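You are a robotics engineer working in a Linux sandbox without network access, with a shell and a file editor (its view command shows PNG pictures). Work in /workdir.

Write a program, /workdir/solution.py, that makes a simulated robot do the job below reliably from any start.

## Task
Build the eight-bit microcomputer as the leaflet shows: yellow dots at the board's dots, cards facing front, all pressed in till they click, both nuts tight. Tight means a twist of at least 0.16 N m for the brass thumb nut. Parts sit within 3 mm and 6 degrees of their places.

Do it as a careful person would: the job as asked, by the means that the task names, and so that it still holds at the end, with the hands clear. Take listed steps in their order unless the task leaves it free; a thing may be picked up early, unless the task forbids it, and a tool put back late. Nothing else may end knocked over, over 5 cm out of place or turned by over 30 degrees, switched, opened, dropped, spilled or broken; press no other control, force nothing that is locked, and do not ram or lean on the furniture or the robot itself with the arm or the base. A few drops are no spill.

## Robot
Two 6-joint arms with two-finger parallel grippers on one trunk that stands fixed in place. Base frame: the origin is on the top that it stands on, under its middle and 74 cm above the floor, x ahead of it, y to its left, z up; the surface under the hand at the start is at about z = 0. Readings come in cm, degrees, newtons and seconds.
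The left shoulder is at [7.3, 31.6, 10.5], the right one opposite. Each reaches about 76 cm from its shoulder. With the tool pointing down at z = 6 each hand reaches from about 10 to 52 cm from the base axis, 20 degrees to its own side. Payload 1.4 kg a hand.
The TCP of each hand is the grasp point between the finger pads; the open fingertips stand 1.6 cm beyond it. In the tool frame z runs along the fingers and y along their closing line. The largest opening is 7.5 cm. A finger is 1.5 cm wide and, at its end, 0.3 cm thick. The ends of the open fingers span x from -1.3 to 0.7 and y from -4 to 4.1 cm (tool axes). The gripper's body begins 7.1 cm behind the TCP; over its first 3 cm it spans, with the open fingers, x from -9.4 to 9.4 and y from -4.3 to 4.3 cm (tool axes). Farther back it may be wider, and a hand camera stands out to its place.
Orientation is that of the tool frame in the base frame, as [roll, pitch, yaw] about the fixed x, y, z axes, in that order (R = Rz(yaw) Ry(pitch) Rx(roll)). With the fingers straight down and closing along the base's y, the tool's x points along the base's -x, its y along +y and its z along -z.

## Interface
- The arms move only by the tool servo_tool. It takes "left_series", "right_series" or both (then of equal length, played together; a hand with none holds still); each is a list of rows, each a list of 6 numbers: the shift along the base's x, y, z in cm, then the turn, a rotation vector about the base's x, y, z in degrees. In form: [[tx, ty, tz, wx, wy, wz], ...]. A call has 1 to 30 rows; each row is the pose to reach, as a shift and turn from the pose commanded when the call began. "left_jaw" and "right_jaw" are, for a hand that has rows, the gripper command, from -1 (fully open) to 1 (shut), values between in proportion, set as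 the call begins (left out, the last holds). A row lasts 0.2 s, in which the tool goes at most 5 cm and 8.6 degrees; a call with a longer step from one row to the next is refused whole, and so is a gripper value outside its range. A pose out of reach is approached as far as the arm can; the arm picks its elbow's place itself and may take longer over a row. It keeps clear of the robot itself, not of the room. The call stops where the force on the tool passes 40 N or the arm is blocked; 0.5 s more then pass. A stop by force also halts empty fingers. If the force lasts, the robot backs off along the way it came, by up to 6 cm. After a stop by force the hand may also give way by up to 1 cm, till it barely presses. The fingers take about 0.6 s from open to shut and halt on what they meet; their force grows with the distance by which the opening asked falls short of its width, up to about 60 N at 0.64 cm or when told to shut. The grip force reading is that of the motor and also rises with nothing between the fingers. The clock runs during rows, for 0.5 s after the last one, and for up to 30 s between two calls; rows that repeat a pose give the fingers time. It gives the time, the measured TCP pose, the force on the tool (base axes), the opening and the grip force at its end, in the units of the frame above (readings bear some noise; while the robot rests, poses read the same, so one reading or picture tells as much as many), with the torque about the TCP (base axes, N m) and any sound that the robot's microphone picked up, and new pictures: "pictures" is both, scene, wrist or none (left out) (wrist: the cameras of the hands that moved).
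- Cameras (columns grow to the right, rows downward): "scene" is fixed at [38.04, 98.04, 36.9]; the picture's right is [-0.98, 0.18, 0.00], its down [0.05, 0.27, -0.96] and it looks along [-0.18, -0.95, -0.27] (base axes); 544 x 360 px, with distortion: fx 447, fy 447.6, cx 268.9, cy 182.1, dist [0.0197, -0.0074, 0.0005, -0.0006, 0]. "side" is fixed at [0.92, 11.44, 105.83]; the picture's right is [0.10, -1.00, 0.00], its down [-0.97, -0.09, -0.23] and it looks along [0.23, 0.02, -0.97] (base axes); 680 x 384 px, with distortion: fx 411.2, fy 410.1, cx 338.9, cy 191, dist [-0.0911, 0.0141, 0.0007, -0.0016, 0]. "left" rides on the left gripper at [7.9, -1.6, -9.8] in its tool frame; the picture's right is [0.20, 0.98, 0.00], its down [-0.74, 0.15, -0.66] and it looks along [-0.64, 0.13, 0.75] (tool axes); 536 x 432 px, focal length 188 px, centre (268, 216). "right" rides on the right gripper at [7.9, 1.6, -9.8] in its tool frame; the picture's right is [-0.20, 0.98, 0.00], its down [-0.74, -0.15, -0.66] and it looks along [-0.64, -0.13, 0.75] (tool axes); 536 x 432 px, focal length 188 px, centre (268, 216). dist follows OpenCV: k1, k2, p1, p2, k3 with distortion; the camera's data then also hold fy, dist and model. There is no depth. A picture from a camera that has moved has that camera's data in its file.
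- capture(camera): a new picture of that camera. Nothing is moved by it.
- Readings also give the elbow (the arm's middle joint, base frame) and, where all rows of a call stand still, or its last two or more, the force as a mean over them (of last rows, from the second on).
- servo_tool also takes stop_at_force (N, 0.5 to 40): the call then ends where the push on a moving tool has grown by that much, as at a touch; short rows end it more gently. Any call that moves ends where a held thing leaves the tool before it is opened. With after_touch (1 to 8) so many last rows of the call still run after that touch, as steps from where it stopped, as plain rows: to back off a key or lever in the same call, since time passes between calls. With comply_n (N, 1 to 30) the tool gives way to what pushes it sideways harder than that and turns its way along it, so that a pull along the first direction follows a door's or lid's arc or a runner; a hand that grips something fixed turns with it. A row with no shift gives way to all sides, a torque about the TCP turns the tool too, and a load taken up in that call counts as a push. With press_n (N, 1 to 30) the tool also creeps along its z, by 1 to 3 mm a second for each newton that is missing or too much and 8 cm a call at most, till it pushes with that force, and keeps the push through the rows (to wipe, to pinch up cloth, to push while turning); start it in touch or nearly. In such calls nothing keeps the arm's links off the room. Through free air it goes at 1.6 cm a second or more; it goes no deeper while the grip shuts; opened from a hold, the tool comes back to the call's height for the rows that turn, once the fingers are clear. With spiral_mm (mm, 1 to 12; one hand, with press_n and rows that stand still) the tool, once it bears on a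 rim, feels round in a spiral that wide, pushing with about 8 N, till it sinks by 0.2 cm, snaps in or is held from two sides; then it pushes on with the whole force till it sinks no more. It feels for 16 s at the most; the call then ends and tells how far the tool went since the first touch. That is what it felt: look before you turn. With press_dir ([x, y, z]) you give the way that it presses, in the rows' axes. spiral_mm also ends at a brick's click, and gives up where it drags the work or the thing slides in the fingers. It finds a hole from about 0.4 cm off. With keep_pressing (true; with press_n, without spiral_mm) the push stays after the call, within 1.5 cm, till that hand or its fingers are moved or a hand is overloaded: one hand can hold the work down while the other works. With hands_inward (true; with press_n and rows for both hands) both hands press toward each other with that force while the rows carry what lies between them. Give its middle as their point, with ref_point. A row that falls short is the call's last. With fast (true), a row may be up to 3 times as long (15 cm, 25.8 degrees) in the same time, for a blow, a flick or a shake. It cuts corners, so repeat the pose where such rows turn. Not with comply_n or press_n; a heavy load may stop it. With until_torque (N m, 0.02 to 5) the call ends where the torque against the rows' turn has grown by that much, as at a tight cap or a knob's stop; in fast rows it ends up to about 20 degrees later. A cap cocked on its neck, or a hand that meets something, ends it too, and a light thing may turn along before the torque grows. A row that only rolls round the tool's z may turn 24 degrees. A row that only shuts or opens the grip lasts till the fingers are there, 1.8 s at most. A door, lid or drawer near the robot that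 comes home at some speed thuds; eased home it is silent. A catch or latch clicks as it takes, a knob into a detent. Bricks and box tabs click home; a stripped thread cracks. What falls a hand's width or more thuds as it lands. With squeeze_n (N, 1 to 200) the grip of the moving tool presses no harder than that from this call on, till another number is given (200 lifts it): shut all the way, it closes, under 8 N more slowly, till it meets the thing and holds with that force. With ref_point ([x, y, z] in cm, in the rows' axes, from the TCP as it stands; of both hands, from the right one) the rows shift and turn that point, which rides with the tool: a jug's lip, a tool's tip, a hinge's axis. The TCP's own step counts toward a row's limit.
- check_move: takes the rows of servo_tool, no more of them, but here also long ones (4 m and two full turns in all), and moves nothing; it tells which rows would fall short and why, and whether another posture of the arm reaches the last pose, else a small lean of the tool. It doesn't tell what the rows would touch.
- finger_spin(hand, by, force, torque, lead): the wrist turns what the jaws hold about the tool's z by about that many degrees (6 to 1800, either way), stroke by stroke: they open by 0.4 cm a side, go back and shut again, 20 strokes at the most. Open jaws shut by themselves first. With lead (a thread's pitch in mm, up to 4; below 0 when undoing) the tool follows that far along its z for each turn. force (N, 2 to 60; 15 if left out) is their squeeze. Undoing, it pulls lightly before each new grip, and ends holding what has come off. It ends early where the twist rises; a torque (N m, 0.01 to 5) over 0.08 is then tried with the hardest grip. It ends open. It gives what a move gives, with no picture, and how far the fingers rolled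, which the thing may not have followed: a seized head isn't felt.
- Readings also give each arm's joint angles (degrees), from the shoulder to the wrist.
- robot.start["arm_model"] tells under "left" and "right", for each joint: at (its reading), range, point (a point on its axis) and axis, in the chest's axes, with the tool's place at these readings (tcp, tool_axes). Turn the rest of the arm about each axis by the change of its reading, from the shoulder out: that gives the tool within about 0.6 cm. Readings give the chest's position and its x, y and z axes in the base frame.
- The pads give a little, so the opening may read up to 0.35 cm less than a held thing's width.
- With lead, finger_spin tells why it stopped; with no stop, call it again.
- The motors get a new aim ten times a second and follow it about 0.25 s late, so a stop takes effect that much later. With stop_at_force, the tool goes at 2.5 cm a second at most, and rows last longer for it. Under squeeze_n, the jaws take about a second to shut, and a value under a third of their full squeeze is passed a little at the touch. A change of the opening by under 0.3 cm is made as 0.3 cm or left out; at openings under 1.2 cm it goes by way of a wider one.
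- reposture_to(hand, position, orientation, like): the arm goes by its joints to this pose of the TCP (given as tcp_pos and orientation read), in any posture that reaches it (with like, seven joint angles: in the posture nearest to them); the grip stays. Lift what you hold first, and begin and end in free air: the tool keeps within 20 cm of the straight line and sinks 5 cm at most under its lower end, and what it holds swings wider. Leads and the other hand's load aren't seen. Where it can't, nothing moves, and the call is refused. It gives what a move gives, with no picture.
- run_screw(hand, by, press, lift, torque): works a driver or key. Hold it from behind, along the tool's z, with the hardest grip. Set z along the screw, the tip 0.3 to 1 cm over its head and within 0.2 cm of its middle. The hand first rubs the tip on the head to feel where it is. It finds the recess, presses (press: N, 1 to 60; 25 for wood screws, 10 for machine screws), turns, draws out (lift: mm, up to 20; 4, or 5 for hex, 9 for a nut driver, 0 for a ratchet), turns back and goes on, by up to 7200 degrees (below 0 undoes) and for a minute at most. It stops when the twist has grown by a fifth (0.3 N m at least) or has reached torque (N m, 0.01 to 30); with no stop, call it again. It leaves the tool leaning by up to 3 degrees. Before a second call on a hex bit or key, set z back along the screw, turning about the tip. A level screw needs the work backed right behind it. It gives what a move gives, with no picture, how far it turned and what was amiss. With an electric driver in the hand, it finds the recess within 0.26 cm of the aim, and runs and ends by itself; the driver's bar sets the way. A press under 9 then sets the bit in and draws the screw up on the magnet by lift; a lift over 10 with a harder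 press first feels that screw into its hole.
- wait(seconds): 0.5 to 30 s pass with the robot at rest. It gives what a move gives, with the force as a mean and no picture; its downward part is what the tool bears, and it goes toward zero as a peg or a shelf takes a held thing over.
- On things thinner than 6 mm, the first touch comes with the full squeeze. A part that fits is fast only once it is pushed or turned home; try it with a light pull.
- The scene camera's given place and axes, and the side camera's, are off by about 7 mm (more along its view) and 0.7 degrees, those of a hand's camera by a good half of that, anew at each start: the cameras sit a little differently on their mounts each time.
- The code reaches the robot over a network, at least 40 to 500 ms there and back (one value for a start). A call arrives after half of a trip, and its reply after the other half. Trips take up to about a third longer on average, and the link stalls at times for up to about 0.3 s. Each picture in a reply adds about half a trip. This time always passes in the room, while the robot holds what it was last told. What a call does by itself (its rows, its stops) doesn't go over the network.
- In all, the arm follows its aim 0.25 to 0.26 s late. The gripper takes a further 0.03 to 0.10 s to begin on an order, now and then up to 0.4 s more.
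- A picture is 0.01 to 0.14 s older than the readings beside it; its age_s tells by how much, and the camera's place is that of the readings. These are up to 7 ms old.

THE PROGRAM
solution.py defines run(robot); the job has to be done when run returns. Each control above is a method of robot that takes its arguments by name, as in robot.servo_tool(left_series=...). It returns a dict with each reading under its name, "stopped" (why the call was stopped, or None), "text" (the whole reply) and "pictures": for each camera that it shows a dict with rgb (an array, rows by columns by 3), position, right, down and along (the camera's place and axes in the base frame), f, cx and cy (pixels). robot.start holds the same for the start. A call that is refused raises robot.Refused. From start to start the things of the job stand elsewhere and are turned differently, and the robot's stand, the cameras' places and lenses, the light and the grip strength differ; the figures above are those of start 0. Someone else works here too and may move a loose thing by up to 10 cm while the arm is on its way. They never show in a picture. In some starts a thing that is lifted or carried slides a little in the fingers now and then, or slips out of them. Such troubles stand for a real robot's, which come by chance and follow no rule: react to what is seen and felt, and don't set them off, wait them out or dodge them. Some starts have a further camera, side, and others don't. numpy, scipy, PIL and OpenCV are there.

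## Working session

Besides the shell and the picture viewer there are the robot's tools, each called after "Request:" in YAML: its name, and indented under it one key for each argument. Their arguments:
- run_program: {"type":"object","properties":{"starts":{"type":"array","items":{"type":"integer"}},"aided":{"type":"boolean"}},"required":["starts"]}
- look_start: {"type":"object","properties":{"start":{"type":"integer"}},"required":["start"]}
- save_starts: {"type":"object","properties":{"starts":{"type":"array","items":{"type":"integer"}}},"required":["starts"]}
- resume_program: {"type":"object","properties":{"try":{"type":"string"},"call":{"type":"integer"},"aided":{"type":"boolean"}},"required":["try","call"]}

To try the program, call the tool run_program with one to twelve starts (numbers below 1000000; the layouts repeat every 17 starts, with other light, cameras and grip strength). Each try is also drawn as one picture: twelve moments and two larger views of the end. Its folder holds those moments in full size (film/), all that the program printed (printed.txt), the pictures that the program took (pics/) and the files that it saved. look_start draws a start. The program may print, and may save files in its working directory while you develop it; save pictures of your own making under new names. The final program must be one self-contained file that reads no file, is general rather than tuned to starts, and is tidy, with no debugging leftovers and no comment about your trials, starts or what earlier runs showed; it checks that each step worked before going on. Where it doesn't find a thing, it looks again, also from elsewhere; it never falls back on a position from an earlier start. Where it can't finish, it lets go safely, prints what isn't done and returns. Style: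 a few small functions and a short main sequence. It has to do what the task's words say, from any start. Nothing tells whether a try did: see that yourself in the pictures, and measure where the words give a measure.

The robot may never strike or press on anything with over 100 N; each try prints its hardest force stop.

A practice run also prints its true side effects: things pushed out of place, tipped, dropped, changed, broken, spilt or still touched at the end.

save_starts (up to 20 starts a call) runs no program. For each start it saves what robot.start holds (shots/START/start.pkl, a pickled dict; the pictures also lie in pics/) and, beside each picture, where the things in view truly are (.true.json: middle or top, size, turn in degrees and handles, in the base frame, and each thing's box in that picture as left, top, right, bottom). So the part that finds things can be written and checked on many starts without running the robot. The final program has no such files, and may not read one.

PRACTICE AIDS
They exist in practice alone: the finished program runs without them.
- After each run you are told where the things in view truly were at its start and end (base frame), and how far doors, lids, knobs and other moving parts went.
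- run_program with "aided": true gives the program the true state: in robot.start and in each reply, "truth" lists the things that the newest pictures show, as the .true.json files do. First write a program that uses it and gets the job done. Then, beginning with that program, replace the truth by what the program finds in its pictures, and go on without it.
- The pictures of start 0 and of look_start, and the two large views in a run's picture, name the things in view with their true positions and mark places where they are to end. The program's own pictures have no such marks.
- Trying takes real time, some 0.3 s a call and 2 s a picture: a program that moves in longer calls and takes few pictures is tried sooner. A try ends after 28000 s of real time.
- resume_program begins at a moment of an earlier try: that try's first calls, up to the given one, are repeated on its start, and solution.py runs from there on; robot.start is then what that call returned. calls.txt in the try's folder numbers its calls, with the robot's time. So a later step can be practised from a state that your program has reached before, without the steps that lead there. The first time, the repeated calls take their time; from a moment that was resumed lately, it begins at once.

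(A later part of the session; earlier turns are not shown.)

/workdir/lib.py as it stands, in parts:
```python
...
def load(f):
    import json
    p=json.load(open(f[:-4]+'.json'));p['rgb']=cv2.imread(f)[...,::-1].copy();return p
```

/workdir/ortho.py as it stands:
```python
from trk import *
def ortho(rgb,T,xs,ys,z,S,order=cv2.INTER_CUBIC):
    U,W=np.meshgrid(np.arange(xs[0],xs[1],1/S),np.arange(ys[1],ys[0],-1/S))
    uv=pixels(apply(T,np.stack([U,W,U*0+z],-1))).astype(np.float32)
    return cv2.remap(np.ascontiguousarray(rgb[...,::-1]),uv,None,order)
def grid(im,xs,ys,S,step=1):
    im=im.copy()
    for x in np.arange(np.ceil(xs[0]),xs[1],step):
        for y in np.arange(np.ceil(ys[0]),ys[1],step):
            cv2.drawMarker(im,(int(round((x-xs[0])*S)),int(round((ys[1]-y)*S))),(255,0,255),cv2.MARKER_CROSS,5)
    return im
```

```bash
cd /workdir; cat lib.py trk.py fing.py tray.py
```

```text
import numpy as np, pickle, cv2
from scipy.spatial.transform import Rotation as Rot
np.set_printoptions(precision=2,suppress=True,linewidth=180)
def R_of(o): return Rot.from_euler('xyz',o,degrees=True).as_matrix()
def rv(v): return Rot.from_rotvec(v,degrees=True).as_matrix()
def lg(R): return Rot.from_matrix(R).as_rotvec(degrees=True)
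Rx=lambda a:rv([a,0,0]);Ry=lambda a:rv([0,a,0]);Rz=lambda a:rv([0,0,a])
DOWN=R_of([180,0,180])
IDX=[0,1,3,4,5,6]
class Kin:
    def __init__(s,start,side):
        m=start['arm_model'][side]; c=np.array(start['chest position'])
        s.at=np.array(m['at'])[IDX]; s.rng=np.array(m['range'])[IDX]
        s.pt=np.array(m['point'])[IDX]+c; s.ax=np.array(m['axis'])[IDX]; s.ax/=np.linalg.norm(s.ax,axis=1)[:,None]
        s.tcp=np.array(m['tcp'])+c; s.R0=Rot.from_matrix(np.array(m['tool_axes']).T).as_matrix()
    def fk(s,q,jac=False):
        R=np.eye(3);t=np.zeros(3);P=[];A=[]
        for i in range(6):
            P.append(R@s.pt[i]+t);A.append(R@s.ax[i])
            Ri=cv2.Rodrigues(s.ax[i]*np.radians(q[i]-s.at[i]))[0]
            t=t+R@(s.pt[i]-Ri@s.pt[i]);R=R@Ri
        p=R@s.tcp+t;R=R@s.R0
        if not jac: return p,R
        J=np.array([np.r_[np.cross(a,p-o)*np.pi/180,a] for a,o in zip(A,P)]).T
        return p,R,J
    def ik(s,p,R,q=None):
        q=np.array(s.at if q is None else q,float)
        for _ in range(60):
            a,B,J=s.fk(q,True); e=np.r_[p-a,lg(R@B.T)]
            if np.abs(e).max()<1e-4: break
            d=np.linalg.solve(J.T@J+1e-6*np.eye(6),J.T@e); q+=d*min(1,25/np.abs(d).max())
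        return q,np.abs(e).max()
    def margin(s,q): return np.minimum(q-s.rng[:,0],s.rng[:,1]-q).min()
class Arm:
    def __init__(s,robot,side):
        s.r=robot;s.side=side;s.read(robot.start);s.cp=s.p.copy();s.cR=s.R.copy()
        s.k=Kin(robot.start if 'arm_model' in robot.start else pickle.load(open('/workdir/shots/0/start.pkl','rb')),side);s.log=[]
    def read(s,o):
        s.o=o;s.p=np.array(o[s.side+'_tcp_pos']);s.R=R_of(o[s.side+'_orientation']);s.q=np.array(o[s.side+'_joint angles'])[IDX]
        s.f=np.array(o[s.side+'_ft_force']);s.gap=o[s.side+'_finger_gap']
    def rows(s,rows,jaw=None,**k):
        if jaw is not None: k[s.side+'_jaw']=jaw
        o=s.r.servo_tool(**{s.side+'_series':[[float(a) for a in r] for r in rows]},**k)
        s.read(o); s.cp=s.cp+np.array(rows[-1][:3]); s.cR=rv(rows[-1][3:])@s.cR
        extra=[l for l in o['text'].split('\n') if not any(l.startswith(x) for x in('time','left_','right_','chest','left joints','right joints','truth'))]
        if extra or o['stopped']: print('  !!',o['stopped'],extra)
        if o['stopped'] or 'out of reach' in o['text']: s.cp=s.p.copy();s.cR=s.R.copy()
        return o
    def go(s,p,R,v=3,hold=0,**k):
        d=np.array(p)-s.cp; w=lg(R@s.cR.T)
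        n=int(max(np.linalg.norm(d)/v,np.linalg.norm(w)/7))+1
        return s.rows([np.r_[d,w]*min(1,(i+1)/n) for i in range(n+hold)],**k)
    def show(s,t=''):
        print(t,'t',s.o['time'],'p',s.p,'err',s.p-s.cp,lg(s.R@s.cR.T),'q',s.q,'F',s.f,'gap',s.gap)
    def snap(s,name=None):
        o=s.r.capture(camera=s.side); pic=o['pictures'][s.side]
        s.log.append(dict(name=name,pic=pic,p=s.p,R=s.R,q=s.q,gap=s.gap,truth=o.get('truth'),cp=s.cp,cR=s.cR))
        return pic
    def save(s): pickle.dump(s.log,open(s.side+'_log.pkl','wb'))
def cam_axes(p): return np.array([p['right'],p['down'],p['along']],float)
def camK(p): return np.array([[p['f'],0,p['cx']],[0,p.get('fy',p['f']),p['cy']],[0,0,1.]])
def rays(p,uv):
    uv=np.array(uv,float).reshape(-1,1,2)
    n=cv2.undistortPoints(uv,camK(p),np.array(p.get('dist',[0,0,0,0,0]),float)).reshape(-1,2)
    return np.c_[n,np.ones(len(n))]@cam_axes(p)
def on_z(p,uv,z):
    d=rays(p,uv);c=np.array(p['position']);return c+d*((z-c[2])/d[:,2])[:,None]
def proj(p,X):
    X=(np.array(X,float).reshape(-1,3)-np.array(p['position']))@cam_axes(p).T
    return cv2.projectPoints(X,np.zeros(3),np.zeros(3),camK(p),np.array(p.get('dist',[0,0,0,0,0]),float))[0].reshape(-1,2)
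def tri(obs):
    A=np.zeros((3,3));b=np.zeros(3)
    for p,uv in obs:
        d=rays(p,uv)[0];d/=np.linalg.norm(d);M=np.eye(3)-np.outer(d,d);A+=M;b+=M@np.array(p['position'])
    return np.linalg.solve(A,b)
def load(f):
    import json
    p=json.load(open(f[:-4]+'.json'));p['rgb']=cv2.imread(f)[...,::-1].copy();return p
import numpy as np, cv2
from scipy.spatial.transform import Rotation as Rot
F, CENTRE = 187.5, np.array([268.0, 216.0])
def pose(p=(0,0,0), turn=(0,0,0)):
    T=np.eye(4); T[:3,:3]=cv2.Rodrigues(np.radians(np.array(turn,float)))[0]; T[:3,3]=p; return T
def apply(T,X): return np.asarray(X,float)@T[:3,:3].T+T[:3,3]
def split(T): return np.r_[T[:3,3],Rot.from_matrix(T[:3,:3]).as_rotvec(degrees=True)]
inv=np.linalg.inv
def unit(v): return v/(np.linalg.norm(v,axis=-1,keepdims=True)+1e-9)
def cam_pose(p):
    T=np.eye(4);T[:3,:3]=Rot.from_matrix(np.array([p['right'],p['down'],p['along']]).T).as_matrix();T[:3,3]=p['position'];return T
def pixels(X): return X[...,:2]/np.maximum(X[...,2:],0.5)*F+CENTRE
def prism(ring,z0,z1,colour):
    return np.c_[ring,np.full(len(ring),z0)],np.c_[ring,np.full(len(ring),z1)],colour
def box(x,y,lx,ly,z0,z1,colour):
    return prism(np.array([[-1,-1],[1,-1],[1,1],[-1,1]])*[lx/2,ly/2]+[x,y],z0,z1,colour)
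def disc(x,y,r,z0,z1,colour,n=12,a0=0):
    a=np.arange(n)*2*np.pi/n+a0
    return prism(np.c_[np.cos(a),np.sin(a)]*r*(1+2*np.pi**2/3/n**2/2)+[x,y],z0,z1,colour)
class Model:
    def __init__(s,solids,step=0.3,counts=None):
        planes,s.first,rows=[],[],[];s.solids=solids;s.counts=[]
        for k,(lo,hi,_) in enumerate(solids):
            lo2,hi2=np.roll(lo,-1,0),np.roll(hi,-1,0)
            up=unit(np.cross(lo[1]-lo[0],lo[2]-lo[1]));side=unit(np.cross(lo2-lo,hi-lo))
            s.first.append(len(planes))
            planes+=[np.r_[n,n@p] for n,p in zip([up,-up,*side],[hi[0],lo[0],*lo])]
            for i in range(len(lo)):
                for a,b,n1,n2 in ((hi[i],hi2[i],up,side[i]),(lo[i],lo2[i],-up,side[i]),(lo[i],hi[i],side[i-1],side[i])):
                    L=np.linalg.norm(b-a)
                    n=counts[len(s.counts)] if counts else (max(1,int(L/step)) if L>0.06 else 0)
                    s.counts.append(n)
                    rows+=[np.r_[a+(b-a)*(j+1)/(n+1),(b-a)/L,n1,n2,k] for j in range(n)]
        s.planes=np.array(planes);rows=np.array(rows)
        s.points,s.tangents,s.n1,s.n2=np.split(rows[:,:12],4,1);s.owner=rows[:,12].astype(int)
        s.colours=np.array([c for _,_,c in solids],float)
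    def cast(s,eye,dirs):
        slope=dirs@s.planes[:,:3].T;slope[np.abs(slope)<1e-9]=1e-9
        t=(s.planes[:,3]-s.planes[:,:3]@eye)/slope
        near=np.maximum.reduceat(np.where(slope<0,t,-1e9),s.first,1);far=np.minimum.reduceat(np.where(slope>0,t,1e9),s.first,1)
        near[(near>far)|(near<0)]=np.inf
        return near.argmin(1),near.min(1)
    def edges(s,T,ground,crease=True):
        """indices of seen edge points, outward direction (3D, camera), colours inside/outside"""
        eye=inv(T)[:3,3];d=s.points-eye
        f1,f2=(s.n1*d).sum(1)<0,(s.n2*d).sum(1)<0
        X=apply(T,s.points);uv=pixels(X)
        fold=f1&f2&(s.n1[:,2]>0.9)&crease
        i=np.flatnonzero(((f1!=f2)|fold)&(X[:,2]>3)&(np.abs(uv-CENTRE)<CENTRE-3).all(1))
        out=unit(np.cross(d[i],s.tangents[i]))
        out*=np.sign((out*np.where(fold[i,None],s.n2[i]-s.n1[i],s.n1[i]+s.n2[i])).sum(1))[:,None]
        off=out*X[i,2:]/F
        k_in,t_in=s.cast(eye,d[i]-0.1*off);k_out,t_out=s.cast(eye,d[i]+0.7*off)
        a=s.colours[s.owner[i]];b=np.where(np.isfinite(t_out)[:,None],s.colours[k_out],ground)
        b=np.where(fold[i,None],a*0.72,b)
        ok=(k_in==s.owner[i])&np.isfinite(t_in)&(t_out>0.97)&(np.linalg.norm(a-b,axis=1)>25)
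        return i[ok],out[ok],a[ok],b[ok]
def sample(img,uv):
    return cv2.remap(img,uv.astype(np.float32),None,cv2.INTER_LINEAR,borderMode=cv2.BORDER_REPLICATE)
def measure(img,T,P,out,a,b,reach):
    X=apply(T,P);uv=pixels(X)
    w=unit(np.cross(X,np.cross(out@T[:3,:3].T,X)))
    tang=unit(pixels(X+0.01*np.cross(unit(X),w))-uv);n=tang[:,::-1]*[1,-1]
    n*=np.sign((n*(pixels(X+0.01*w)-uv)).sum(1))[:,None]
    s=np.arange(-2*reach-2,2*reach+2.1,0.5)
    prof=sum(sample(img,uv[:,None]+k*tang[:,None]+s[None,:,None]*n[:,None]) for k in(-1,0,1))/3
    g=((prof[:,:-2]-prof[:,2:])*unit(a-b)[:,None]).sum(2)
    g=(g[:,:-2]+2*g[:,1:-1]+g[:,2:])/4;s=s[2:-2]
    peak=(g[:,1:-1]>=g[:,:-2])&(g[:,1:-1]>g[:,2:])
    sc=np.where(peak,np.sqrt(np.clip(g[:,1:-1],0,60)),0)*np.exp(-0.5*(s[1:-1]/reach)**2)
    j=sc.argmax(1)+1;r=np.arange(len(j));l,m,h=g[r,j-1],g[r,j],g[r,j+1]
    shift=s[j]+0.25*np.clip((l-h)/np.minimum(l-2*m+h,-1e-6),-1,1)
    return uv+shift[:,None]*n,n,np.clip((m-4)/16,0,1)*(sc.max(1)>0)
def jac(T,P,n):
    X=apply(T,P);g=np.c_[n,-(n*X[:,:2]).sum(1)/X[:,2]]*F/X[:,2:];g=g@T[:3,:3]
    return np.c_[g,np.cross(P,g)*np.pi/180]
def fit(img,model,T,ground,hidden=None,reaches=(6,4,3,2,1.5,1,1),sigma=(3,3,3,10,10,10)):
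    T0=T;W=np.diag(1/np.array(sigma,float)**2)
    for it,reach in enumerate(reaches):
        if it in(0,len(reaches)//2,len(reaches)-1):
            i,out,a,b=model.edges(T,ground);P=model.points[i]
            if hidden is not None:
                k=sample(hidden,pixels(apply(T,P))[None])[0]==0;i,out,a,b,P=i[k],out[k],a[k],b[k],P[k]
        uv,n,w0=measure(img,T,P,out,a,b,reach)
        for _ in range(4):
            r=((uv-pixels(apply(T,P)))*n).sum(1);w=w0/(1+(r/(0.45*reach))**2)**2;J=jac(T,P,n)
            d=np.linalg.solve(J.T@(J*w[:,None])+W,J.T@(w*r)-W@split(inv(T0)@T));T=T@pose(d[:3],d[3:])
    return T,dict(i=i,uv=uv,n=n,w=w,r=r,q=w.mean())
def draw(rgb,model,T,info=None,z=3,ground=(0,0,255),crop=None):
    im=cv2.resize(np.ascontiguousarray(rgb[...,::-1]),None,fx=z,fy=z,interpolation=cv2.INTER_CUBIC)
    i=info['i'] if info else model.edges(T,ground)[0]
    uv=(pixels(apply(T,model.points[i]))+0.5)*z-0.5
    for k,p in enumerate(uv):
        c=(255,255,0) if not info or info['w'][k]>0.3 else (0,0,255)
        cv2.circle(im,tuple(int(round(a*16)) for a in p),12,c,-1,cv2.LINE_AA,4)
    if crop: im=im[crop[1]*z:crop[3]*z,crop[0]*z:crop[2]*z]
    return im[::-1,::-1]
GREEN,BLACK,CREAM,YELLOW,STEEL,BRASS,TABLE=(45,110,50),(50,42,40),(225,210,175),(215,180,40),(165,155,145),(130,105,25),(115,135,155)
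def board_solids(p):
    S=[box(0,0,25.6,19.2,0,p['h0'],STEEL),box(0,0,p['lx'],p['ly'],p['h0'],p['h1'],GREEN)]
    for k in range(-2,3):
        y=p['sy']+k*p['sp']
        S+=[box(p['sx'],y,p['sl'],p['sw'],p['h1'],p['sh'],CREAM),box(p['sx'],y,p['gl'],p['gw'],p['sh'],p['sh']+.01,(70,55,40))]
    for k in range(7):
        x,y,l,w=[p[c+str(k)] for c in('x','y','l','w')]
        S+=[box(x,y,l,w,p['h1'],p['kh'],BLACK),disc(p['d%d'%k],y,p['dr'],p['h1'],p['h1']+.01,YELLOW,8)]
    for y in(p['py0'],p['py1']):
        S+=[disc(p['px'],y,p['pr'],p['h1'],p['ph'],BRASS,6,p['pa']),disc(p['px'],y,p['tr'],p['ph'],p['th'],STEEL,8)]
    return S
BP=dict(h0=.8,h1=.96,lx=25,ly=18.6,sx=-6.3,sy=0,sp=2.7,sl=7.8,sw=1.1,sh=2.0,gl=6.5,gw=.2,kh=1.4,dr=.3,px=-6.3,py0=8.2,py1=-8.2,pr=.4,ph=8.0,tr=.25,th=9.8,pa=0.)
for k,(x,y,l,w) in enumerate([(6,6.3,5.4,1.8),(3.1,2.3,3.9,1.8),(9,2.3,3.9,1.8),(3.1,-1.7,3.9,1.8),(9,-1.7,3.4,1.8),(3.1,-5.8,2.1,1.3),(9,-5.8,2.1,1.5)]):
    BP.update({'x%d'%k:x,'y%d'%k:y,'l%d'%k:l,'w%d'%k:w,'d%d'%k:x-l/2-.6})
def coarse(img,model,T,ground,span=36):
    """shift of the picture that best matches the model's colours"""
    u,v=np.meshgrid(np.arange(0,536,4.)+1.5,np.arange(0,432,4.)+1.5);d=np.c_[(u.ravel()-268)/F,(v.ravel()-216)/F,np.ones(u.size)]
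    k,t=model.cast(inv(T)[:3,3],d@T[:3,:3]);hit=np.isfinite(t)
    ren=np.where(hit[:,None],model.colours[k],ground).reshape(*u.shape,3).astype(np.float32)
    small=cv2.resize(img,u.shape[::-1],interpolation=cv2.INTER_AREA)
    hp=lambda a:cv2.GaussianBlur(a,(0,0),.8)-cv2.GaussianBlur(a,(0,0),4)
    m=span//4
    sc=cv2.matchTemplate(cv2.copyMakeBorder(hp(small),m,m,m,m,cv2.BORDER_CONSTANT),hp(ren),cv2.TM_CCORR)
    s=(np.array(cv2.minMaxLoc(sc)[3])-m)*4
    c=d[hit].mean(0)
    return pose(turn=np.degrees(np.cross(unit(c),unit(c+np.r_[s/F,0]))))@T

def bundle(fn,par,free,views,ground,rounds=(3,2,2,1.5,1.2,1,1),step=.3,pose_sigma=(3,3,3,10,10,10),verbose=True):
    """views: list of [img(float32),T,hidden]; refines par[free] and the poses"""
    par=dict(par)
    for reach in rounds:
        M=Model(fn(par),step)
        D=np.stack([(Model(fn({**par,k:par[k]+1e-3}),counts=M.counts).points-M.points)/1e-3 for k in free],-1)
        H=np.eye(len(free))*30.;g=np.zeros(len(free));qs=[]
        for v in views:
            v[1],info=fit(v[0],M,v[1],ground,v[2],reaches=(reach,reach),sigma=pose_sigma);T=v[1];i=info['i'];w=info['w'];qs.append(info['q'])
            J=jac(T,M.points[i],info['n']);G=np.einsum('na,nak->nk',J[:,:3],D[i]);r=((info['uv']-pixels(apply(T,M.points[i])))*info['n']).sum(1)
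            A=inv(J.T@(J*w[:,None])+np.diag(1/np.array(pose_sigma,float)**2));Bm=G.T@(J*w[:,None])
            H+=G.T@(G*w[:,None])-Bm@A@Bm.T;g+=G.T@(w*r)-Bm@A@(J.T@(w*r))
        d=np.linalg.solve(H,g)*1.3
        for k,x in zip(free,d): par[k]+=float(x)
        if verbose: print(reach,'q',round(np.mean(qs),3),'max step',np.abs(d).max().round(3))
    return par
GOLD=(170,135,60)
def board_solids(p):
    S=[box(0,0,25.6,19.2,p['hb'],p['h0'],STEEL),box(0,0,p['lx'],p['ly'],p['h0'],p['h1'],GREEN)]
    for k in range(-2,3):
        S+=[box(p['sx'],k*p['sp'],p['sl'],p['sw'],p['h1'],p['sh'],CREAM)]
    for k in range(7):
        x,y,l,w,n,g=[p[c+str(k)] for c in('x','y','l','w','n','g')]
        S+=[box(x,y,l,w,p['h1'],p['kh'],BLACK),disc(p['d%d'%k],y,p['dr'],p['h1'],p['h1']+.01,YELLOW,8)]
        S+=[box(x,y+s*g,n*.254-.04,p['gw'],p['kh'],p['kh']+.01,GOLD) for s in(-1,1)]
    for y in(p['py'],-p['py']):
        S+=[disc(p['px'],y,p['pr'],p['h1'],p['ph'],BRASS,6,p['pa']),disc(p['px'],y,p['tr'],p['ph'],p['th'],STEEL,8)]
    return S
BP=dict(hb=.1,h0=.76,h1=.96,lx=24.7,ly=18.4,sx=-6.2,sp=2.6,sl=7.7,sw=1.2,sh=2.16,gw=.42,kh=1.38,dr=.26,px=-6.2,py=8.2,pr=.42,ph=7.9,tr=.22,th=9.6,pa=0.)
for k,(x,y,l,w,n,g) in enumerate([(5.8,6,5.35,2.05,20,.762),(3,2,3.83,2.05,14,.762),(8.8,2,3.83,2.05,14,.762),(3,-2,3.83,2.05,14,.762),(8.8,-2,3.32,2.05,12,.762),(3,-6,2.06,1.3,7,.381),(8.8,-6,2.06,1.55,7,.508)]):
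    BP.update({'x%d'%k:x,'y%d'%k:y,'l%d'%k:l,'w%d'%k:w,'d%d'%k:x-l/2-.52,'n%d'%k:n,'g%d'%k:g})
BP.update(y0=6.2,y1=2.2,y2=2.2,y3=-1.8,y4=-1.8,y5=-6,y6=-6,hb=.68,h0=.72,lx=24.55,ly=18.35,sl=7.65,sw=1.21,sh=2.17,gw=.38,ph=7.6,tr=.2,th=9.5,pa=-.52,w5=1.33,w6=1.57,dr=.255)
BP.update(d0=2.58,d1=.59,d2=6.39,d3=.59,d4=6.65,d5=1.45,d6=7.25)
from lib import *
from trk import *
DARK=(55,52,50)
def finger_solids(p,gap):
    S=[]
    for s in(1,-1):
        ring=lambda x0,x1,y0,y1,y2,z:np.array([[x0,s*(gap/2+y0),z],[x1,s*(gap/2+y0),z],[x1,s*(gap/2+y1),z],[x0,s*(gap/2+y1),z]])[::s]
        S.append((ring(p['bx0'],p['bx1'],p['by0'],p['by1'],0,-3),ring(p['tx0'],p['tx1'],p['ty0'],p['ty1'],0,p['tz']),DARK))
    return S
FP=dict(bx0=-2.8,bx1=.7,by0=0,by1=1.5,tx0=-.6,tx1=.4,ty0=0,ty1=.2,tz=1.6)
def TT(p,R):T=np.eye(4);T[:3,:3]=R;T[:3,3]=p;return T
if __name__=='__main__':
    groups=[]
    for i in range(17):
        st=pickle.load(open(f'shots/{i}/start.pkl','rb'))
        for side in('left','right'):
            p=st['pictures'][side];T=inv(cam_pose(p))@TT(st[side+'_tcp_pos'],R_of(st[side+'_orientation']))
            if i<2: print(side,split(inv(T)))
            g=dict(T0=T,T=T,ims=[(p['rgb'].astype(np.float32),st[side+'_finger_gap'])])
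            if i==0:
                Lg=pickle.load(open('runs/005_start0/left_log.pkl','rb'))[103:] if side=='left' else pickle.load(open('runs/006_start0/right_log.pkl','rb'))[5:]
                g['ims']+=[(l['pic']['rgb'].astype(np.float32),l['gap']) for l in Lg]
            groups.append(g)
    par=dict(FP);free=list(par);W=np.diag(1/np.array([.25]*3+[.25]*3)**2)*3
    for reach in(8,8,6,6,4,4,3,3,2,2,1.5,1.5,1,1):
        H=np.eye(len(free))*5.;gg=np.zeros(len(free));qs=[]
        for g in groups:
            for rep in range(3):
                Js,Gs,rs,ws=[],[],[],[]
                for img,gap in g['ims']:
                    M=Model(finger_solids(par,gap),.15);T=g['T']
                    i,out,a,b=M.edges(T,(130,130,130),crease=False);k=M.points[i,2]>-2.9;i,out,a,b=i[k],out[k],a[k],b[k];P=M.points[i]
                    uv,n,w=measure(img,T,P,out,a,b,reach);r=((uv-pixels(apply(T,P)))*n).sum(1);w=w/(1+(r/(.45*reach))**2)**2
                    Jl=jac(T,P,n);Jc=jac(np.eye(4),apply(T,P),n)
                    if rep==2:
                        D=np.stack([(Model(finger_solids({**par,k:par[k]+1e-3},gap),counts=M.counts).points-M.points)[i]/1e-3 for k in free],-1)
                        Gs.append(np.einsum('na,nak->nk',Jl[:,:3],D))
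                    Js.append(Jc);rs.append(r);ws.append(w)
                J=np.vstack(Js);r=np.concatenate(rs);w=np.concatenate(ws);e=split(g['T']@inv(g['T0']))
                A=inv(J.T@(J*w[:,None])+W);b=J.T@(w*r)-W@e
                if rep<2: d=A@b;g['T']=pose(d[:3],d[3:])@g['T']
            G=np.vstack(Gs);Bm=G.T@(J*w[:,None]);H+=G.T@(G*w[:,None])-Bm@A@Bm.T;gg+=G.T@(w*r)-Bm@A@b;qs.append(w.mean())
        d=np.linalg.solve(H,gg)
        for k,x in zip(free,d):par[k]+=float(x)
    print(np.mean(qs),{k:round(v,3) for k,v in par.items()})
    E=np.array([split(g['T']@inv(g['T0'])) for g in groups]);print(E.mean(0),E.std(0),np.abs(E).max(0),E[:2]);print(np.round(qs,2))
    for n,(k,j) in enumerate([(0,2),(1,5),(4,0),(9,0),(14,0),(23,0)]):
        img,gap=groups[k]['ims'][j];cv2.imwrite(f'v/f{n:02d}.png',draw(img.astype(np.uint8),Model(finger_solids(par,gap),.15),groups[k]['T'],z=4,crop=(170,150,370,270)))
from lib import *
from trk import *
from ortho import *
TRAYC=(190,170,140)
NAMES=['cpu','ram','ram2','rom','timer','clock','relay','nut','nut2']
COL=dict(cpu=(225,210,185),ram=(45,38,35),rom=(120,110,105),timer=(115,55,120),clock=(165,155,145),relay=(45,85,170),nut=(175,125,25))
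def moved(S,T): return [(apply(T,a),apply(T,b),c) for a,b,c in S]
def part_solids(n,p):
    n=n.rstrip('2');g=lambda k:p[n+'_'+k]
    if n=='nut': return [disc(0,0,g('r'),g('b'),1.3,COL[n],16),disc(0,0,g('h'),1.3,1.31,(30,20,10),8)]
    S=[box(0,0,g('l'),g('w'),g('b'),g('t'),COL[n]),disc(g('dx'),0,g('dr'),g('t'),g('t')+.01,(225,185,50),10)]
    if n in('cpu','timer'): S.append(box(g('gx'),0,g('gl'),g('gw'),g('t'),g('t')+.03,(180,130,40)))
    return S
TP=dict(tx=16.5,ty=26.,th=1.0,rw=.3,nut_r=1.2,nut_b=.6,nut_h=.27)
for n,l,w,b,t in(('cpu',5.2,1.45,.4,.8),('ram',3.7,1.45,.4,.8),('rom',3.7,1.45,.4,.8),('timer',3.2,1.45,.4,.8),('clock',2.,1.3,.4,.9),('relay',2.,1.5,.4,1.9)):
    TP.update({n+'_l':l,n+'_w':w,n+'_b':b,n+'_t':t,n+'_dx':-l/2+.45,n+'_dr':.27})
TP.update(cpu_gx=-.2,cpu_gl=1.,cpu_gw=1.,timer_gx=-.15,timer_gl=1.,timer_gw=1.)
TB=pose([24.5,-13.2,0],[0,0,-89])
for n,xy in zip(NAMES,[(29.2,-10),(24.4,-9.8),(19.8,-17.1),(14.8,-10),(24.6,-17),(29.4,-17.4),(15,-17.2),(34,-9.3),(34.2,-16.5)]):
    x,y,_=apply(inv(TB),[*xy,0]);TP.update({n+'_x':x,n+'_y':y})
def tray_solids(p,rim=True):
    S=[]
    for n in NAMES: S+=moved(part_solids(n,p),pose([p[n+'_x'],p[n+'_y'],.4]))
    if rim:
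        S+=[box(p['cx'],p['cy'],p['tx'],p['ty'],0,p['th'],(200,180,150))]
    return S
if __name__=='__main__':
    L=pickle.load(open('runs/004_start0/right_log.pkl','rb'));M=Model(tray_solids(TP,False),.15);views=[]
    for l in L:
        p=l['pic'];img=p['rgb'].astype(np.float32);T=inv(cam_pose(p))@TB
        T=coarse(img,M,T,TRAYC);T,info=fit(img,M,T,TRAYC,reaches=(8,8,6,6,4,4,3,3,2,2));print(round(info['q'],2),split(inv(cam_pose(p))@TB@inv(T)))
        if info['q']>.25: views.append([img,T,None])
    free=[k for k in TP if '_' in k and k not in('nut_x','nut_y','relay_x','relay_y','ram_t')]
    par=bundle(lambda p:tray_solids(p,False),TP,free,views,TRAYC,rounds=(3,3,2,2,1.5,1.5,1,1,1),step=.15,verbose=False)
    print({k:round(float(v),2) for k,v in par.items()});pickle.dump((par,views),open('tray_ba.pkl','wb'))
    M=Model(tray_solids(par,False),.15)
    for n,k in enumerate((1,3,4,len(views)-2)):
        T,info=fit(views[k][0],M,views[k][1],TRAYC,reaches=(1.5,1.5));cv2.imwrite(f'v/f{n:02d}.png',draw(views[k][0].astype(np.uint8),M,T,info,z=3,crop=(90,0,400,200)))
    cv2.imwrite('v/b.png',np.hstack([grid(ortho(views[k][0].astype(np.uint8),views[k][1],(-11,11),(-15,15),.8,20),(-11,11),(-15,15),20) for k in(0,3,len(views)-1)]))
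```

```bash
cd /workdir; cat xp.py; cat solution.py; cat mont.py ortho.py
```

```text
from lib import *
from trk import *
from fing import finger_solids,TT
from tray import part_solids,moved,TRAYC,NAMES,tray_solids,TP
FPAR=dict(bx0=-4.5,bx1=.61,by0=.18,by1=1.31,tx0=-.56,tx1=.71,ty0=-.02,ty1=.2,tz=1.48)
TPAR=pickle.load(open('/workdir/tray_ba.pkl','rb'))[0];TPAR.update(clock_b=.4,rom_b=.4,timer_b=.4,cpu_b=.4,ram_b=.4,relay_b=.4)
MOUNT=dict(left=pose([7.9,-1.6,-9.8],[-34.37,-27.97,74.67]),right=pose([7.9,1.6,-9.8],[-29.58,-36.22,96.78]))
BOARD=Model(board_solids(BP))
DB=np.array([.48,1.35,.85,.7,.65,.8]);CEN=np.array([.1,0,-.5,-.15,0,0])
TD=TT([0,0,0],DOWN)
LOG=open('log.txt','w')
def say(*a): print(*a,file=LOG,flush=True)
class Hand:
    def __init__(s,robot,side):
        s.r=robot;s.side=side;s.k=Kin(robot.start if 'arm_model' in robot.start else pickle.load(open('/workdir/shots/0/start.pkl','rb')),side)
        s.X=MOUNT[side];s.read(robot.start);s.qc=s.q.copy();s.E=np.eye(4);s.held=None;s.n=0
    def __getstate__(s): return {k:v for k,v in s.__dict__.items() if k not in('r','o','img')}
    def read(s,o):
        s.o=o;s.T=TT(o[s.side+'_tcp_pos'],R_of(o[s.side+'_orientation']));s.q=s.k.ik(s.T[:3,3],s.T[:3,:3],np.array(o[s.side+'_joint angles'])[IDX])[0]
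        s.f=np.array(o[s.side+'_ft_force']);s.gap=o[s.side+'_finger_gap']
        extra=[l for l in o['text'].split('\n') if not any(l.startswith(x) for x in('time','left_','right_','chest','left joints','right joints','truth'))]
        if extra or o['stopped']: say('  !!',o['stopped'],extra)
        s.extra=extra
    def fk(s,q): return TT(*s.k.fk(q))
    def ik(s,T,q=None): return s.k.ik(T[:3,3],T[:3,:3],s.q if q is None else q)[0]
    def sync(s,T=None):
        T=s.T if T is None else T
        s.read(s.r.reposture_to(hand=s.side,position=[float(a) for a in T[:3,3]],orientation=[float(a) for a in Rot.from_matrix(T[:3,:3]).as_euler('xyz',degrees=True)]));s.qc=s.ik(T)
    def play(s,qs,jaw=None,**k):
        for i in range(0,len(qs),30):
            C=s.fk(s.qc);rows=[]
            for q in qs[i:i+30]:
                T=s.fk(q);rows.append([float(a) for a in np.r_[T[:3,3]-C[:3,3],lg(T[:3,:3]@C[:3,:3].T)]])
            if jaw is not None:k[s.side+'_jaw']=float(jaw)
            s.read(s.r.servo_tool(**{s.side+'_series':rows},**k));s.qc=np.array(q)
    def go(s,T,v=3,**k):
        A=s.T;d=T[:3,3]-A[:3,3];w=lg(T[:3,:3]@A[:3,:3].T);n=int(max(np.linalg.norm(d)/v,np.linalg.norm(w)/5))+2
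        qs=[s.q]
        for i in range(n): qs.append(s.ik(TT(A[:3,3]+d*(i+1)/n,rv(w*(i+1)/n)@A[:3,:3]),qs[-1]))
        qs=np.array(qs)
        if s.k.margin(qs[-1])<0: say('out of range',qs[-1])
        lead=np.clip((qs[-1]-s.q)/.1,-1,1)*DB+CEN;l0=s.qc-s.q
        s.play([q+(lead if i else (lead+l0)/2) for i,q in enumerate(qs[1:])]+[qs[-1]+lead],**k)
    def settle(s,T,tol=.05,ztol=.08,tries=10):
        qt=s.ik(T);up=s.ik(pose([0,0,1])@T)-qt;sg=-np.sign(up+1e-9);sg[[0,4,5]]=1;bias=np.zeros(6);m=0
        for i in range(tries):
            e=s.T[:3,3]-T[:3,3];r=lg(s.T[:3,:3]@T[:3,:3].T)
            if np.linalg.norm(e[:2])<tol and abs(e[2])<ztol and np.linalg.norm(r)<.8: break
            if i: m+=1;bias+=(qt-s.q)/min(m,2)
            t=qt+CEN+sg*DB+bias;back=t-sg*(2*DB+.7)+up*.3
            s.play([back,back]+[back+(t-back)*(j+1)/4 for j in range(4)]+[t])
        say('settled',i,e,r)
    def grip(s,gap,**k): s.play([s.qc]*5,jaw=1-gap/3.75,**k)
    def relax(s): s.play([s.q+CEN])
    def snap(s):
        s.img=s.r.capture(camera=s.side)['pictures'][s.side]['rgb'].astype(np.float32);return s.img
    def mask(s,extra=()):
        m=np.zeros((432,536),np.uint8);m[262:]=1
        for a,b,c in moved(finger_solids({**FPAR,'bx1':.7,'by1':1.8},s.gap)+list(extra),inv(s.X)):
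            cv2.fillConvexPoly(m,cv2.convexHull(pixels(np.vstack([a,b])).round().astype(np.int32)),1)
        return cv2.dilate(m,np.ones((5,5),np.uint8))
    def calib(s):
        img=s.snap();M=Model(finger_solids(FPAR,s.gap),.15)
        T,info=fit(img,M,inv(s.X),(130,130,130),reaches=(8,8,6,4,3,2,1.5,1,1),sigma=(.2,.2,.2,.05,.05,.05));say('mount',split(inv(s.X)@inv(T)),info['q']);s.X=inv(T)
    def find(s,M,guess,ground,first=False,extra=(),snap=True,sigma=(3,3,3,10,10,10),tag=None):
        img=s.snap() if snap else s.img;T=inv(s.T@s.X)@guess
        if first:T=coarse(img,M,T,ground)
        T,info=fit(img,M,T,ground,s.mask(extra),reaches=(8,6,4,4,3,3,2,2,1.5,1,1) if first else (4,3,2,2,1.5,1,1),sigma=sigma)
        W=s.T@s.X@T;say('find q %.2f n %d'%(info['q'],len(info['i'])),split(inv(guess)@W))
        if tag: cv2.imwrite(tag+'.png',draw(img.astype(np.uint8),M,T,info,z=4,crop=(190,110,350,230)))
        return W
    def inhand(s,M,ground=(60,100,60),sigma=(.3,.3,.15,3,3,3),tag=None):
        T,info=fit(s.img,M,inv(s.X)@s.held,ground,s.mask(),reaches=(3,2,2,1.5,1,1),sigma=sigma)
        say('inhand q %.2f n %d'%(info['q'],len(info['i'])),split(inv(s.held)@s.X@T));s.held=s.X@T
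        if tag: cv2.imwrite(tag+'.png',draw(s.img.astype(np.uint8),M,T,info,z=4,crop=(190,110,350,230)))
def resume(robot,f):
    st=pickle.load(open('/workdir/runs/'+f,'rb'))
    for h in st:
        if isinstance(h,Hand): h.r=robot;h.read(robot.start)
    return st
def truth(H,name):
    return [(t['centre'],t['yaw'],t['tilt'],t['foot_top_z']) for t in H.r.capture(camera='side').get('truth',[]) + H.r.capture(camera=H.side).get('truth',[]) if name in t['name']]
import sys; sys.path.insert(0,'/workdir')
from xp import *
def run(robot):
    H,B=resume(robot,'008_start1/state.pkl');n='ram';S=part_solids(n,TPAR);PM=Model(S,.12);goal=pose([8.8,2.2,1.38]);held=H.held
    for off in ([.2,0,0],[.35,0,0],[0,.2,0],[0,-.2,0],[0,-.35,0],[0,0,6],[0,0,0]):
        H.settle(pose([0,0,.5])@B@goal@pose([off[0],off[1],0],[0,0,off[2]])@inv(H.held),.05,.2,5);say('OFF',off,'rel',split(inv(B@goal)@H.T@H.held))
        d=H.ik(pose([0,0,-.2])@H.T)-H.q
        for i in range(7):
            H.play([H.qc+d]*2);say('   ',i,'rel',split(inv(B@goal)@H.T@H.held),H.f)
        B=H.find(BOARD,B,TABLE,False,moved(S,H.held));H.inhand(PM,sigma=(.1,.1,.02,2,2,2));say('   seen',split(inv(B@goal)@H.T@H.held))
        if any(off): H.go(pose([0,0,1.])@H.T);B=H.find(BOARD,B,TABLE,False,moved(S,H.held));H.inhand(PM,sigma=(.1,.1,.02,2,2,2))
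    H.relax();H.grip(4.6);H.go(pose([0,0,2.])@H.T);B=H.find(BOARD,B,TABLE,False,tag='c0');say(truth(H,'memory'))
    H.grip(1.0)
    G=B@goal@pose([0,0,.5+1.48],[0,0,90])@TD@pose([-.07,0,0])
    H.settle(pose([0,0,.6])@G);B=H.find(BOARD,B,TABLE,False,tag='c1')
    d=H.ik(pose([0,0,-.3])@H.T)-H.q
    for i in range(16):
        H.play([H.qc+d]*2);say('   ',i,'rel',split(inv(G)@H.T),H.f)
        if 'click' in H.o['text']: break
    H.find(BOARD,B,TABLE,False,tag='c2')
    H.go(pose([0,0,2.])@H.T);B=H.find(BOARD,B,TABLE,False,tag='c3');say(truth(H,'memory'))
import sys,cv2,numpy as np
# usage: mont.py out cols scale [rot] files...
out,cols,sc=sys.argv[1],int(sys.argv[2]),float(sys.argv[3])
fs=sys.argv[4:]
rot=False
if fs[0]=='rot': rot=True; fs=fs[1:]
crop=None
if fs[0].startswith('crop='): crop=[int(a) for a in fs[0][5:].split(',')]; fs=fs[1:]
ims=[]
for f in fs:
    im=cv2.imread(f)
    if crop: im=im[crop[1]:crop[3],crop[0]:crop[2]]
    if rot: im=im[::-1,::-1]
    im=cv2.resize(im,None,fx=sc,fy=sc,interpolation=cv2.INTER_CUBIC if sc>=1 else cv2.INTER_AREA)
    cv2.putText(im,f.split('/')[-1][:-4],(3,14),0,0.45,(0,255,255),1)
    ims.append(im)
H=max(i.shape[0] for i in ims);W=max(i.shape[1] for i in ims)
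ims=[cv2.copyMakeBorder(i,0,H-i.shape[0],0,W-i.shape[1],cv2.BORDER_CONSTANT) for i in ims]
while len(ims)%cols: ims.append(np.zeros_like(ims[0]))
cv2.imwrite(out,np.vstack([np.hstack(ims[i:i+cols]) for i in range(0,len(ims),cols)]))
from trk import *
def ortho(rgb,T,xs,ys,z,S,order=cv2.INTER_CUBIC):
    U,W=np.meshgrid(np.arange(xs[0],xs[1],1/S),np.arange(ys[1],ys[0],-1/S))
    uv=pixels(apply(T,np.stack([U,W,U*0+z],-1))).astype(np.float32)
    return cv2.remap(np.ascontiguousarray(rgb[...,::-1]),uv,None,order)
def grid(im,xs,ys,S,step=1):
    im=im.copy()
    for x in np.arange(np.ceil(xs[0]),xs[1],step):
        for y in np.arange(np.ceil(ys[0]),ys[1],step):
            cv2.drawMarker(im,(int(round((x-xs[0])*S)),int(round((ys[1]-y)*S))),(255,0,255),cv2.MARKER_CROSS,5)
    return im
```

View /workdir/start0/pics/000_scene.png

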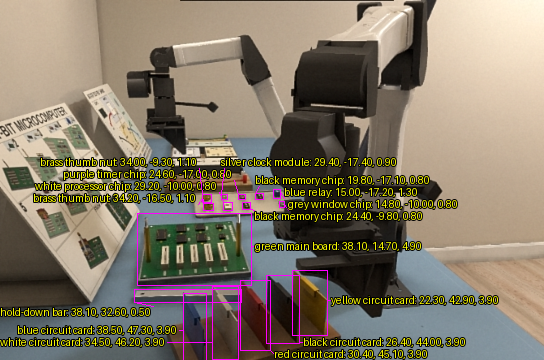

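View /workdir/start0/pics/000_side.png

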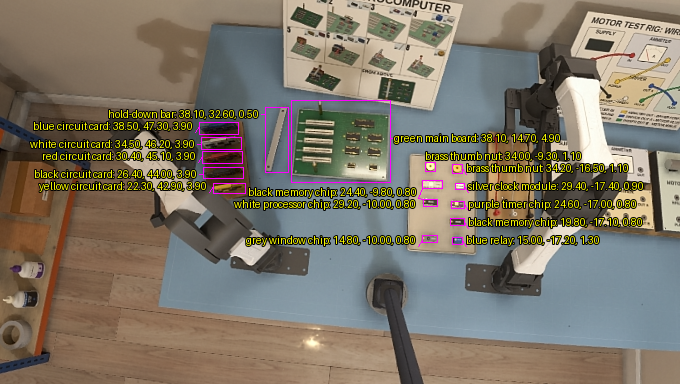

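```bash
cd /workdir; ls shots/0 shots/0/pics runs runs/004_start0 | head -80; python3 -c "
import json
for t in json.load(open('shots/0/pics/000_side.true.json')): print(t)
" | cut -c1-330
```

```text
runs:
002_start0
003_start0
004_start0
005_start0
006_start0
007_start1
008_start1
009_start1

runs/004_start0:
calls.txt
film
film.png
left_log.pkl
pics
printed.txt
right_log.pkl
solution.py

shots/0:
pics
start.pkl

shots/0/pics:
000_left.json
000_left.png
000_left.true.json
000_right.json
000_right.png
000_right.true.json
000_scene.json
000_scene.png
000_scene.true.json
000_side.json
000_side.png
000_side.true.json
time_s
things
```

```bash
cd /workdir; python3 -c "
import json,glob,pickle
d=json.load(open('shots/0/pics/000_side.true.json'))
for t in d['things']: print(str(t)[:300])
L={}
for i in range(17):
    th={}
    for f in glob.glob(f'shots/{i}/pics/*.true.json'):
        for t in json.load(open(f))['things']:
            th[(t['name'],tuple(t['centre']) if 'centre' in t else None)]=t
    L[i]=list(th.values())
    g=lambda n:[(t['centre'][:2],t.get('yaw')) for t in L[i] if n in t['name']]
    print(i,len(L[i]),'side' if glob.glob(f'shots/{i}/pics/000_side.png') else '----','board',g('main'),'bar',g('bar'),'yel',g('yellow c'),'blue',g('blue c'),'cpu',g('processor'))
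pickle.dump(L,open('layouts.pkl','wb'))
"
```

```text
{'name': 'green main board', 'centre': [38.1, 14.7, 4.9], 'size': [25.6, 19.2, 9.8], 'yaw': -89.0, 'tilt': 0, 'foot_top_z': [0.0, 9.8], 'box': [291, 100, 390, 182]}
{'name': 'hold-down bar', 'centre': [38.1, 32.6, 0.5], 'size': [1.8, 18.6, 1.0], 'yaw': -96.0, 'tilt': 0, 'foot_top_z': [0.0, 1.0], 'box': [265, 107, 288, 172]}
{'name': 'white processor chip', 'centre': [29.2, -10.0, 0.8], 'size': [5.2, 1.6, 0.8], 'yaw': -89.0, 'tilt': 0, 'foot_top_z': [0.4, 1.2], 'box': [422, 180, 442, 188]}
{'name': 'black memory chip', 'centre': [19.8, -17.1, 0.8], 'size': [3.7, 1.6, 0.8], 'yaw': -89.0, 'tilt': 0, 'foot_top_z': [0.4, 1.2], 'box': [450, 218, 464, 225]}
{'name': 'black memory chip', 'centre': [24.4, -9.8, 0.8], 'size': [3.7, 1.6, 0.8], 'yaw': -89.0, 'tilt': 0, 'foot_top_z': [0.4, 1.2], 'box': [423, 199, 437, 206]}
{'name': 'grey window chip', 'centre': [14.8, -10.0, 0.8], 'size': [3.7, 1.6, 0.8], 'yaw': -89.0, 'tilt': 0, 'foot_top_z': [0.4, 1.2], 'box': [422, 235, 437, 242]}
{'name': 'purple timer chip', 'centre': [24.6, -17.0, 0.8], 'size': [3.2, 1.6, 0.8], 'yaw': -89.0, 'tilt': 0, 'foot_top_z': [0.4, 1.2], 'box': [451, 201, 464, 208]}
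{'name': 'silver clock module', 'centre': [29.4, -17.4, 0.9], 'size': [2.0, 1.3, 0.9], 'yaw': -89.0, 'tilt': 0, 'foot_top_z': [0.4, 1.3], 'box': [455, 183, 464, 189]}
{'name': 'blue relay', 'centre': [15.0, -17.2, 1.3], 'size': [2.0, 1.5, 1.9], 'yaw': -89.0, 'tilt': 0, 'foot_top_z': [0.4, 2.3], 'box': [452, 237, 462, 244]}
{'name': 'red circuit card', 'centre': [30.4, 45.1, 3.9], 'size': [9.2, 0.8, 6.2], 'yaw': -75.0, 'tilt': 2, 'foot_top_z': [0.8, 7.0], 'box': [202, 151, 242, 163]}
{'name': 'yellow circuit card', 'centre': [22.3, 42.9, 3.9], 'size': [9.2, 0.8, 6.2], 'yaw': -75.0, 'tilt': 2, 'foot_top_z': [0.8, 7.0], 'box': [213, 183, 245, 193]}
{'name': 'blue circuit card', 'centre': [38.5, 47.3, 3.9], 'size': [9.2, 0.8, 6.2], 'yaw': -75.0, 'tilt': 2, 'foot_top_z': [0.8, 7.0], 'box': [199, 122, 238, 134]}
{'name': 'white circuit card', 'centre': [34.5, 46.2, 3.9], 'size': [9.2, 0.8, 6.2], 'yaw': -75.0, 'tilt': 2, 'foot_top_z': [0.8, 7.0], 'box': [201, 137, 241, 149]}
{'name': 'black circuit card', 'centre': [26.4, 44.0, 3.9], 'size': [9.2, 0.8, 6.2], 'yaw': -75.0, 'tilt': 2, 'foot_top_z': [0.8, 7.0], 'box': [203, 167, 243, 178]}
{'name': 'brass thumb nut', 'centre': [34.2, -16.5, 1.1], 'size': [2.4, 2.4, 1.3], 'yaw': -89.0, 'tilt': 0, 'foot_top_z': [0.4, 1.7], 'box': [452, 164, 462, 173]}
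{'name': 'brass thumb nut', 'centre': [34.0, -9.3, 1.1], 'size': [2.4, 2.4, 1.3], 'yaw': -89.0, 'tilt': 0, 'foot_top_z': [0.4, 1.7], 'box': [425, 162, 435, 171]}
0 16 side board [([38.1, 14.7], -89.0)] bar [([38.1, 32.6], -96.0)] yel [([22.3, 42.9], -75.0)] blue [([38.5, 47.3], -75.0)] cpu [([29.2, -10.0], -89.0)]
1 16 side board [([28.7, 2.4], -93.0)] bar [([49.0, 20.5], -5.0)] yel [([19.3, 38.8], -102.0)] blue [([35.8, 35.2], -102.0)] cpu [([42.6, -18.8], -90.0)]
2 16 side board [([34.6, 16.1], -90.0)] bar [([16.8, 19.6], -174.0)] yel [([24.2, 39.4], -86.0)] blue [([40.9, 40.7], -86.0)] cpu [([33.1, -9.3], -93.0)]
3 16 side board [([35.2, 3.7], -10.0)] bar [([28.9, 24.8], -94.0)] yel [([18.7, 35.2], -82.0)] blue [([35.3, 37.5], -82.0)] cpu [([40.5, -17.7], -95.0)]
4 16 side board [([29.9, 17.7], -83.0)] bar [([46.4, 16.1], -11.0)] yel [([32.9, 42.9], -82.0)] blue [([49.5, 45.4], -82.0)] cpu [([36.3, -8.7], -88.0)]
5 16 side board [([23.0, 14.2], -88.0)] bar [([29.8, 30.4], -88.0)] yel [([20.0, 45.8], -108.0)] blue [([36.0, 40.5], -108.0)] cpu [([34.0, -7.5], -90.0)]
6 16 side board [([25.3, 15.7], 180.0)] bar [([28.9, 53.0], -81.0)] yel [([27.4, 41.9], -110.0)] blue [([43.2, 36.1], -110.0)] cpu [([32.7, -6.7], -77.0)]
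7 16 side board [([31.0, 21.5], 14.0)] bar [([38.1, 38.9], -76.0)] yel [([11.6, 52.6], -78.0)] blue [([28.1, 56.0], -78.0)] cpu [([29.0, -0.2], -89.0)]
8 16 side board [([29.2, 12.5], -90.0)] bar [([47.0, 33.0], 0.0)] yel [([23.6, 34.2], -61.0)] blue [([38.3, 42.3], -61.0)] cpu [([37.8, -14.9], -90.0)]
9 16 side board [([32.3, -4.1], -89.0)] bar [([13.2, 6.5], -19.0)] yel [([25.0, 21.6], -74.0)] blue [([41.2, 26.2], -74.0)] cpu [([37.5, -28.9], -83.0)]
10 16 side board [([34.4, 15.1], -87.0)] bar [([33.2, 32.3], -89.0)] yel [([11.8, 42.5], -75.0)] blue [([28.0, 46.9], -75.0)] cpu [([35.4, -9.3], -86.0)]
11 16 side board [([34.0, 25.0], -153.0)] bar [([24.6, 45.0], -95.0)] yel [([23.0, 54.5], -76.0)] blue [([39.3, 58.7], -76.0)] cpu [([31.2, 2.4], -88.0)]
12 16 side board [([37.3, -5.2], -79.0)] bar [([15.6, 21.1], -177.0)] yel [([33.8, 22.8], -75.0)] blue [([50.0, 27.1], -75.0)] cpu [([33.8, -30.8], -93.0)]
13 16 side board [([36.4, -6.9], -88.0)] bar [([14.3, 10.1], -73.0)] yel [([33.1, 23.7], -73.0)] blue [([49.1, 28.8], -73.0)] cpu [([36.4, -30.1], -92.0)]
14 16 side board [([34.0, 1.2], 101.0)] bar [([8.8, 12.2], -19.0)] yel [([21.2, 31.6], -117.0)] blue [([36.2, 24.0], -117.0)] cpu [([36.2, -23.5], -93.0)]
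15 16 side board [([29.6, 12.9], -19.0)] bar [([31.0, 34.0], -100.0)] yel [([20.3, 44.6], -76.0)] blue [([36.6, 48.6], -76.0)] cpu [([26.7, -10.1], -96.0)]
16 16 side board [([23.1, -5.9], -8.0)] bar [([32.0, 14.0], 92.0)] yel [([26.6, 26.7], -94.0)] blue [([43.4, 25.5], -94.0)] cpu [([30.8, -25.7], -83.0)]
```

```bash
cd /workdir; python3 - <<'E'
import cv2,numpy as np,os
ims=[]
for i in range(17):
    f=f'shots/{i}/pics/000_side.png'
    if os.path.exists(f):
        im=cv2.imread(f)[0:340,110:570]; cv2.putText(im,str(i),(5,20),0,.7,(0,255,255),2); ims.append(im)
print(len(ims))
while len(ims)%4: ims.append(np.zeros_like(ims[0]))
cv2.imwrite('v/a.png',np.vstack([np.hstack(ims[i:i+4]) for i in range(0,len(ims),4)]))
E
```

```text
17
```

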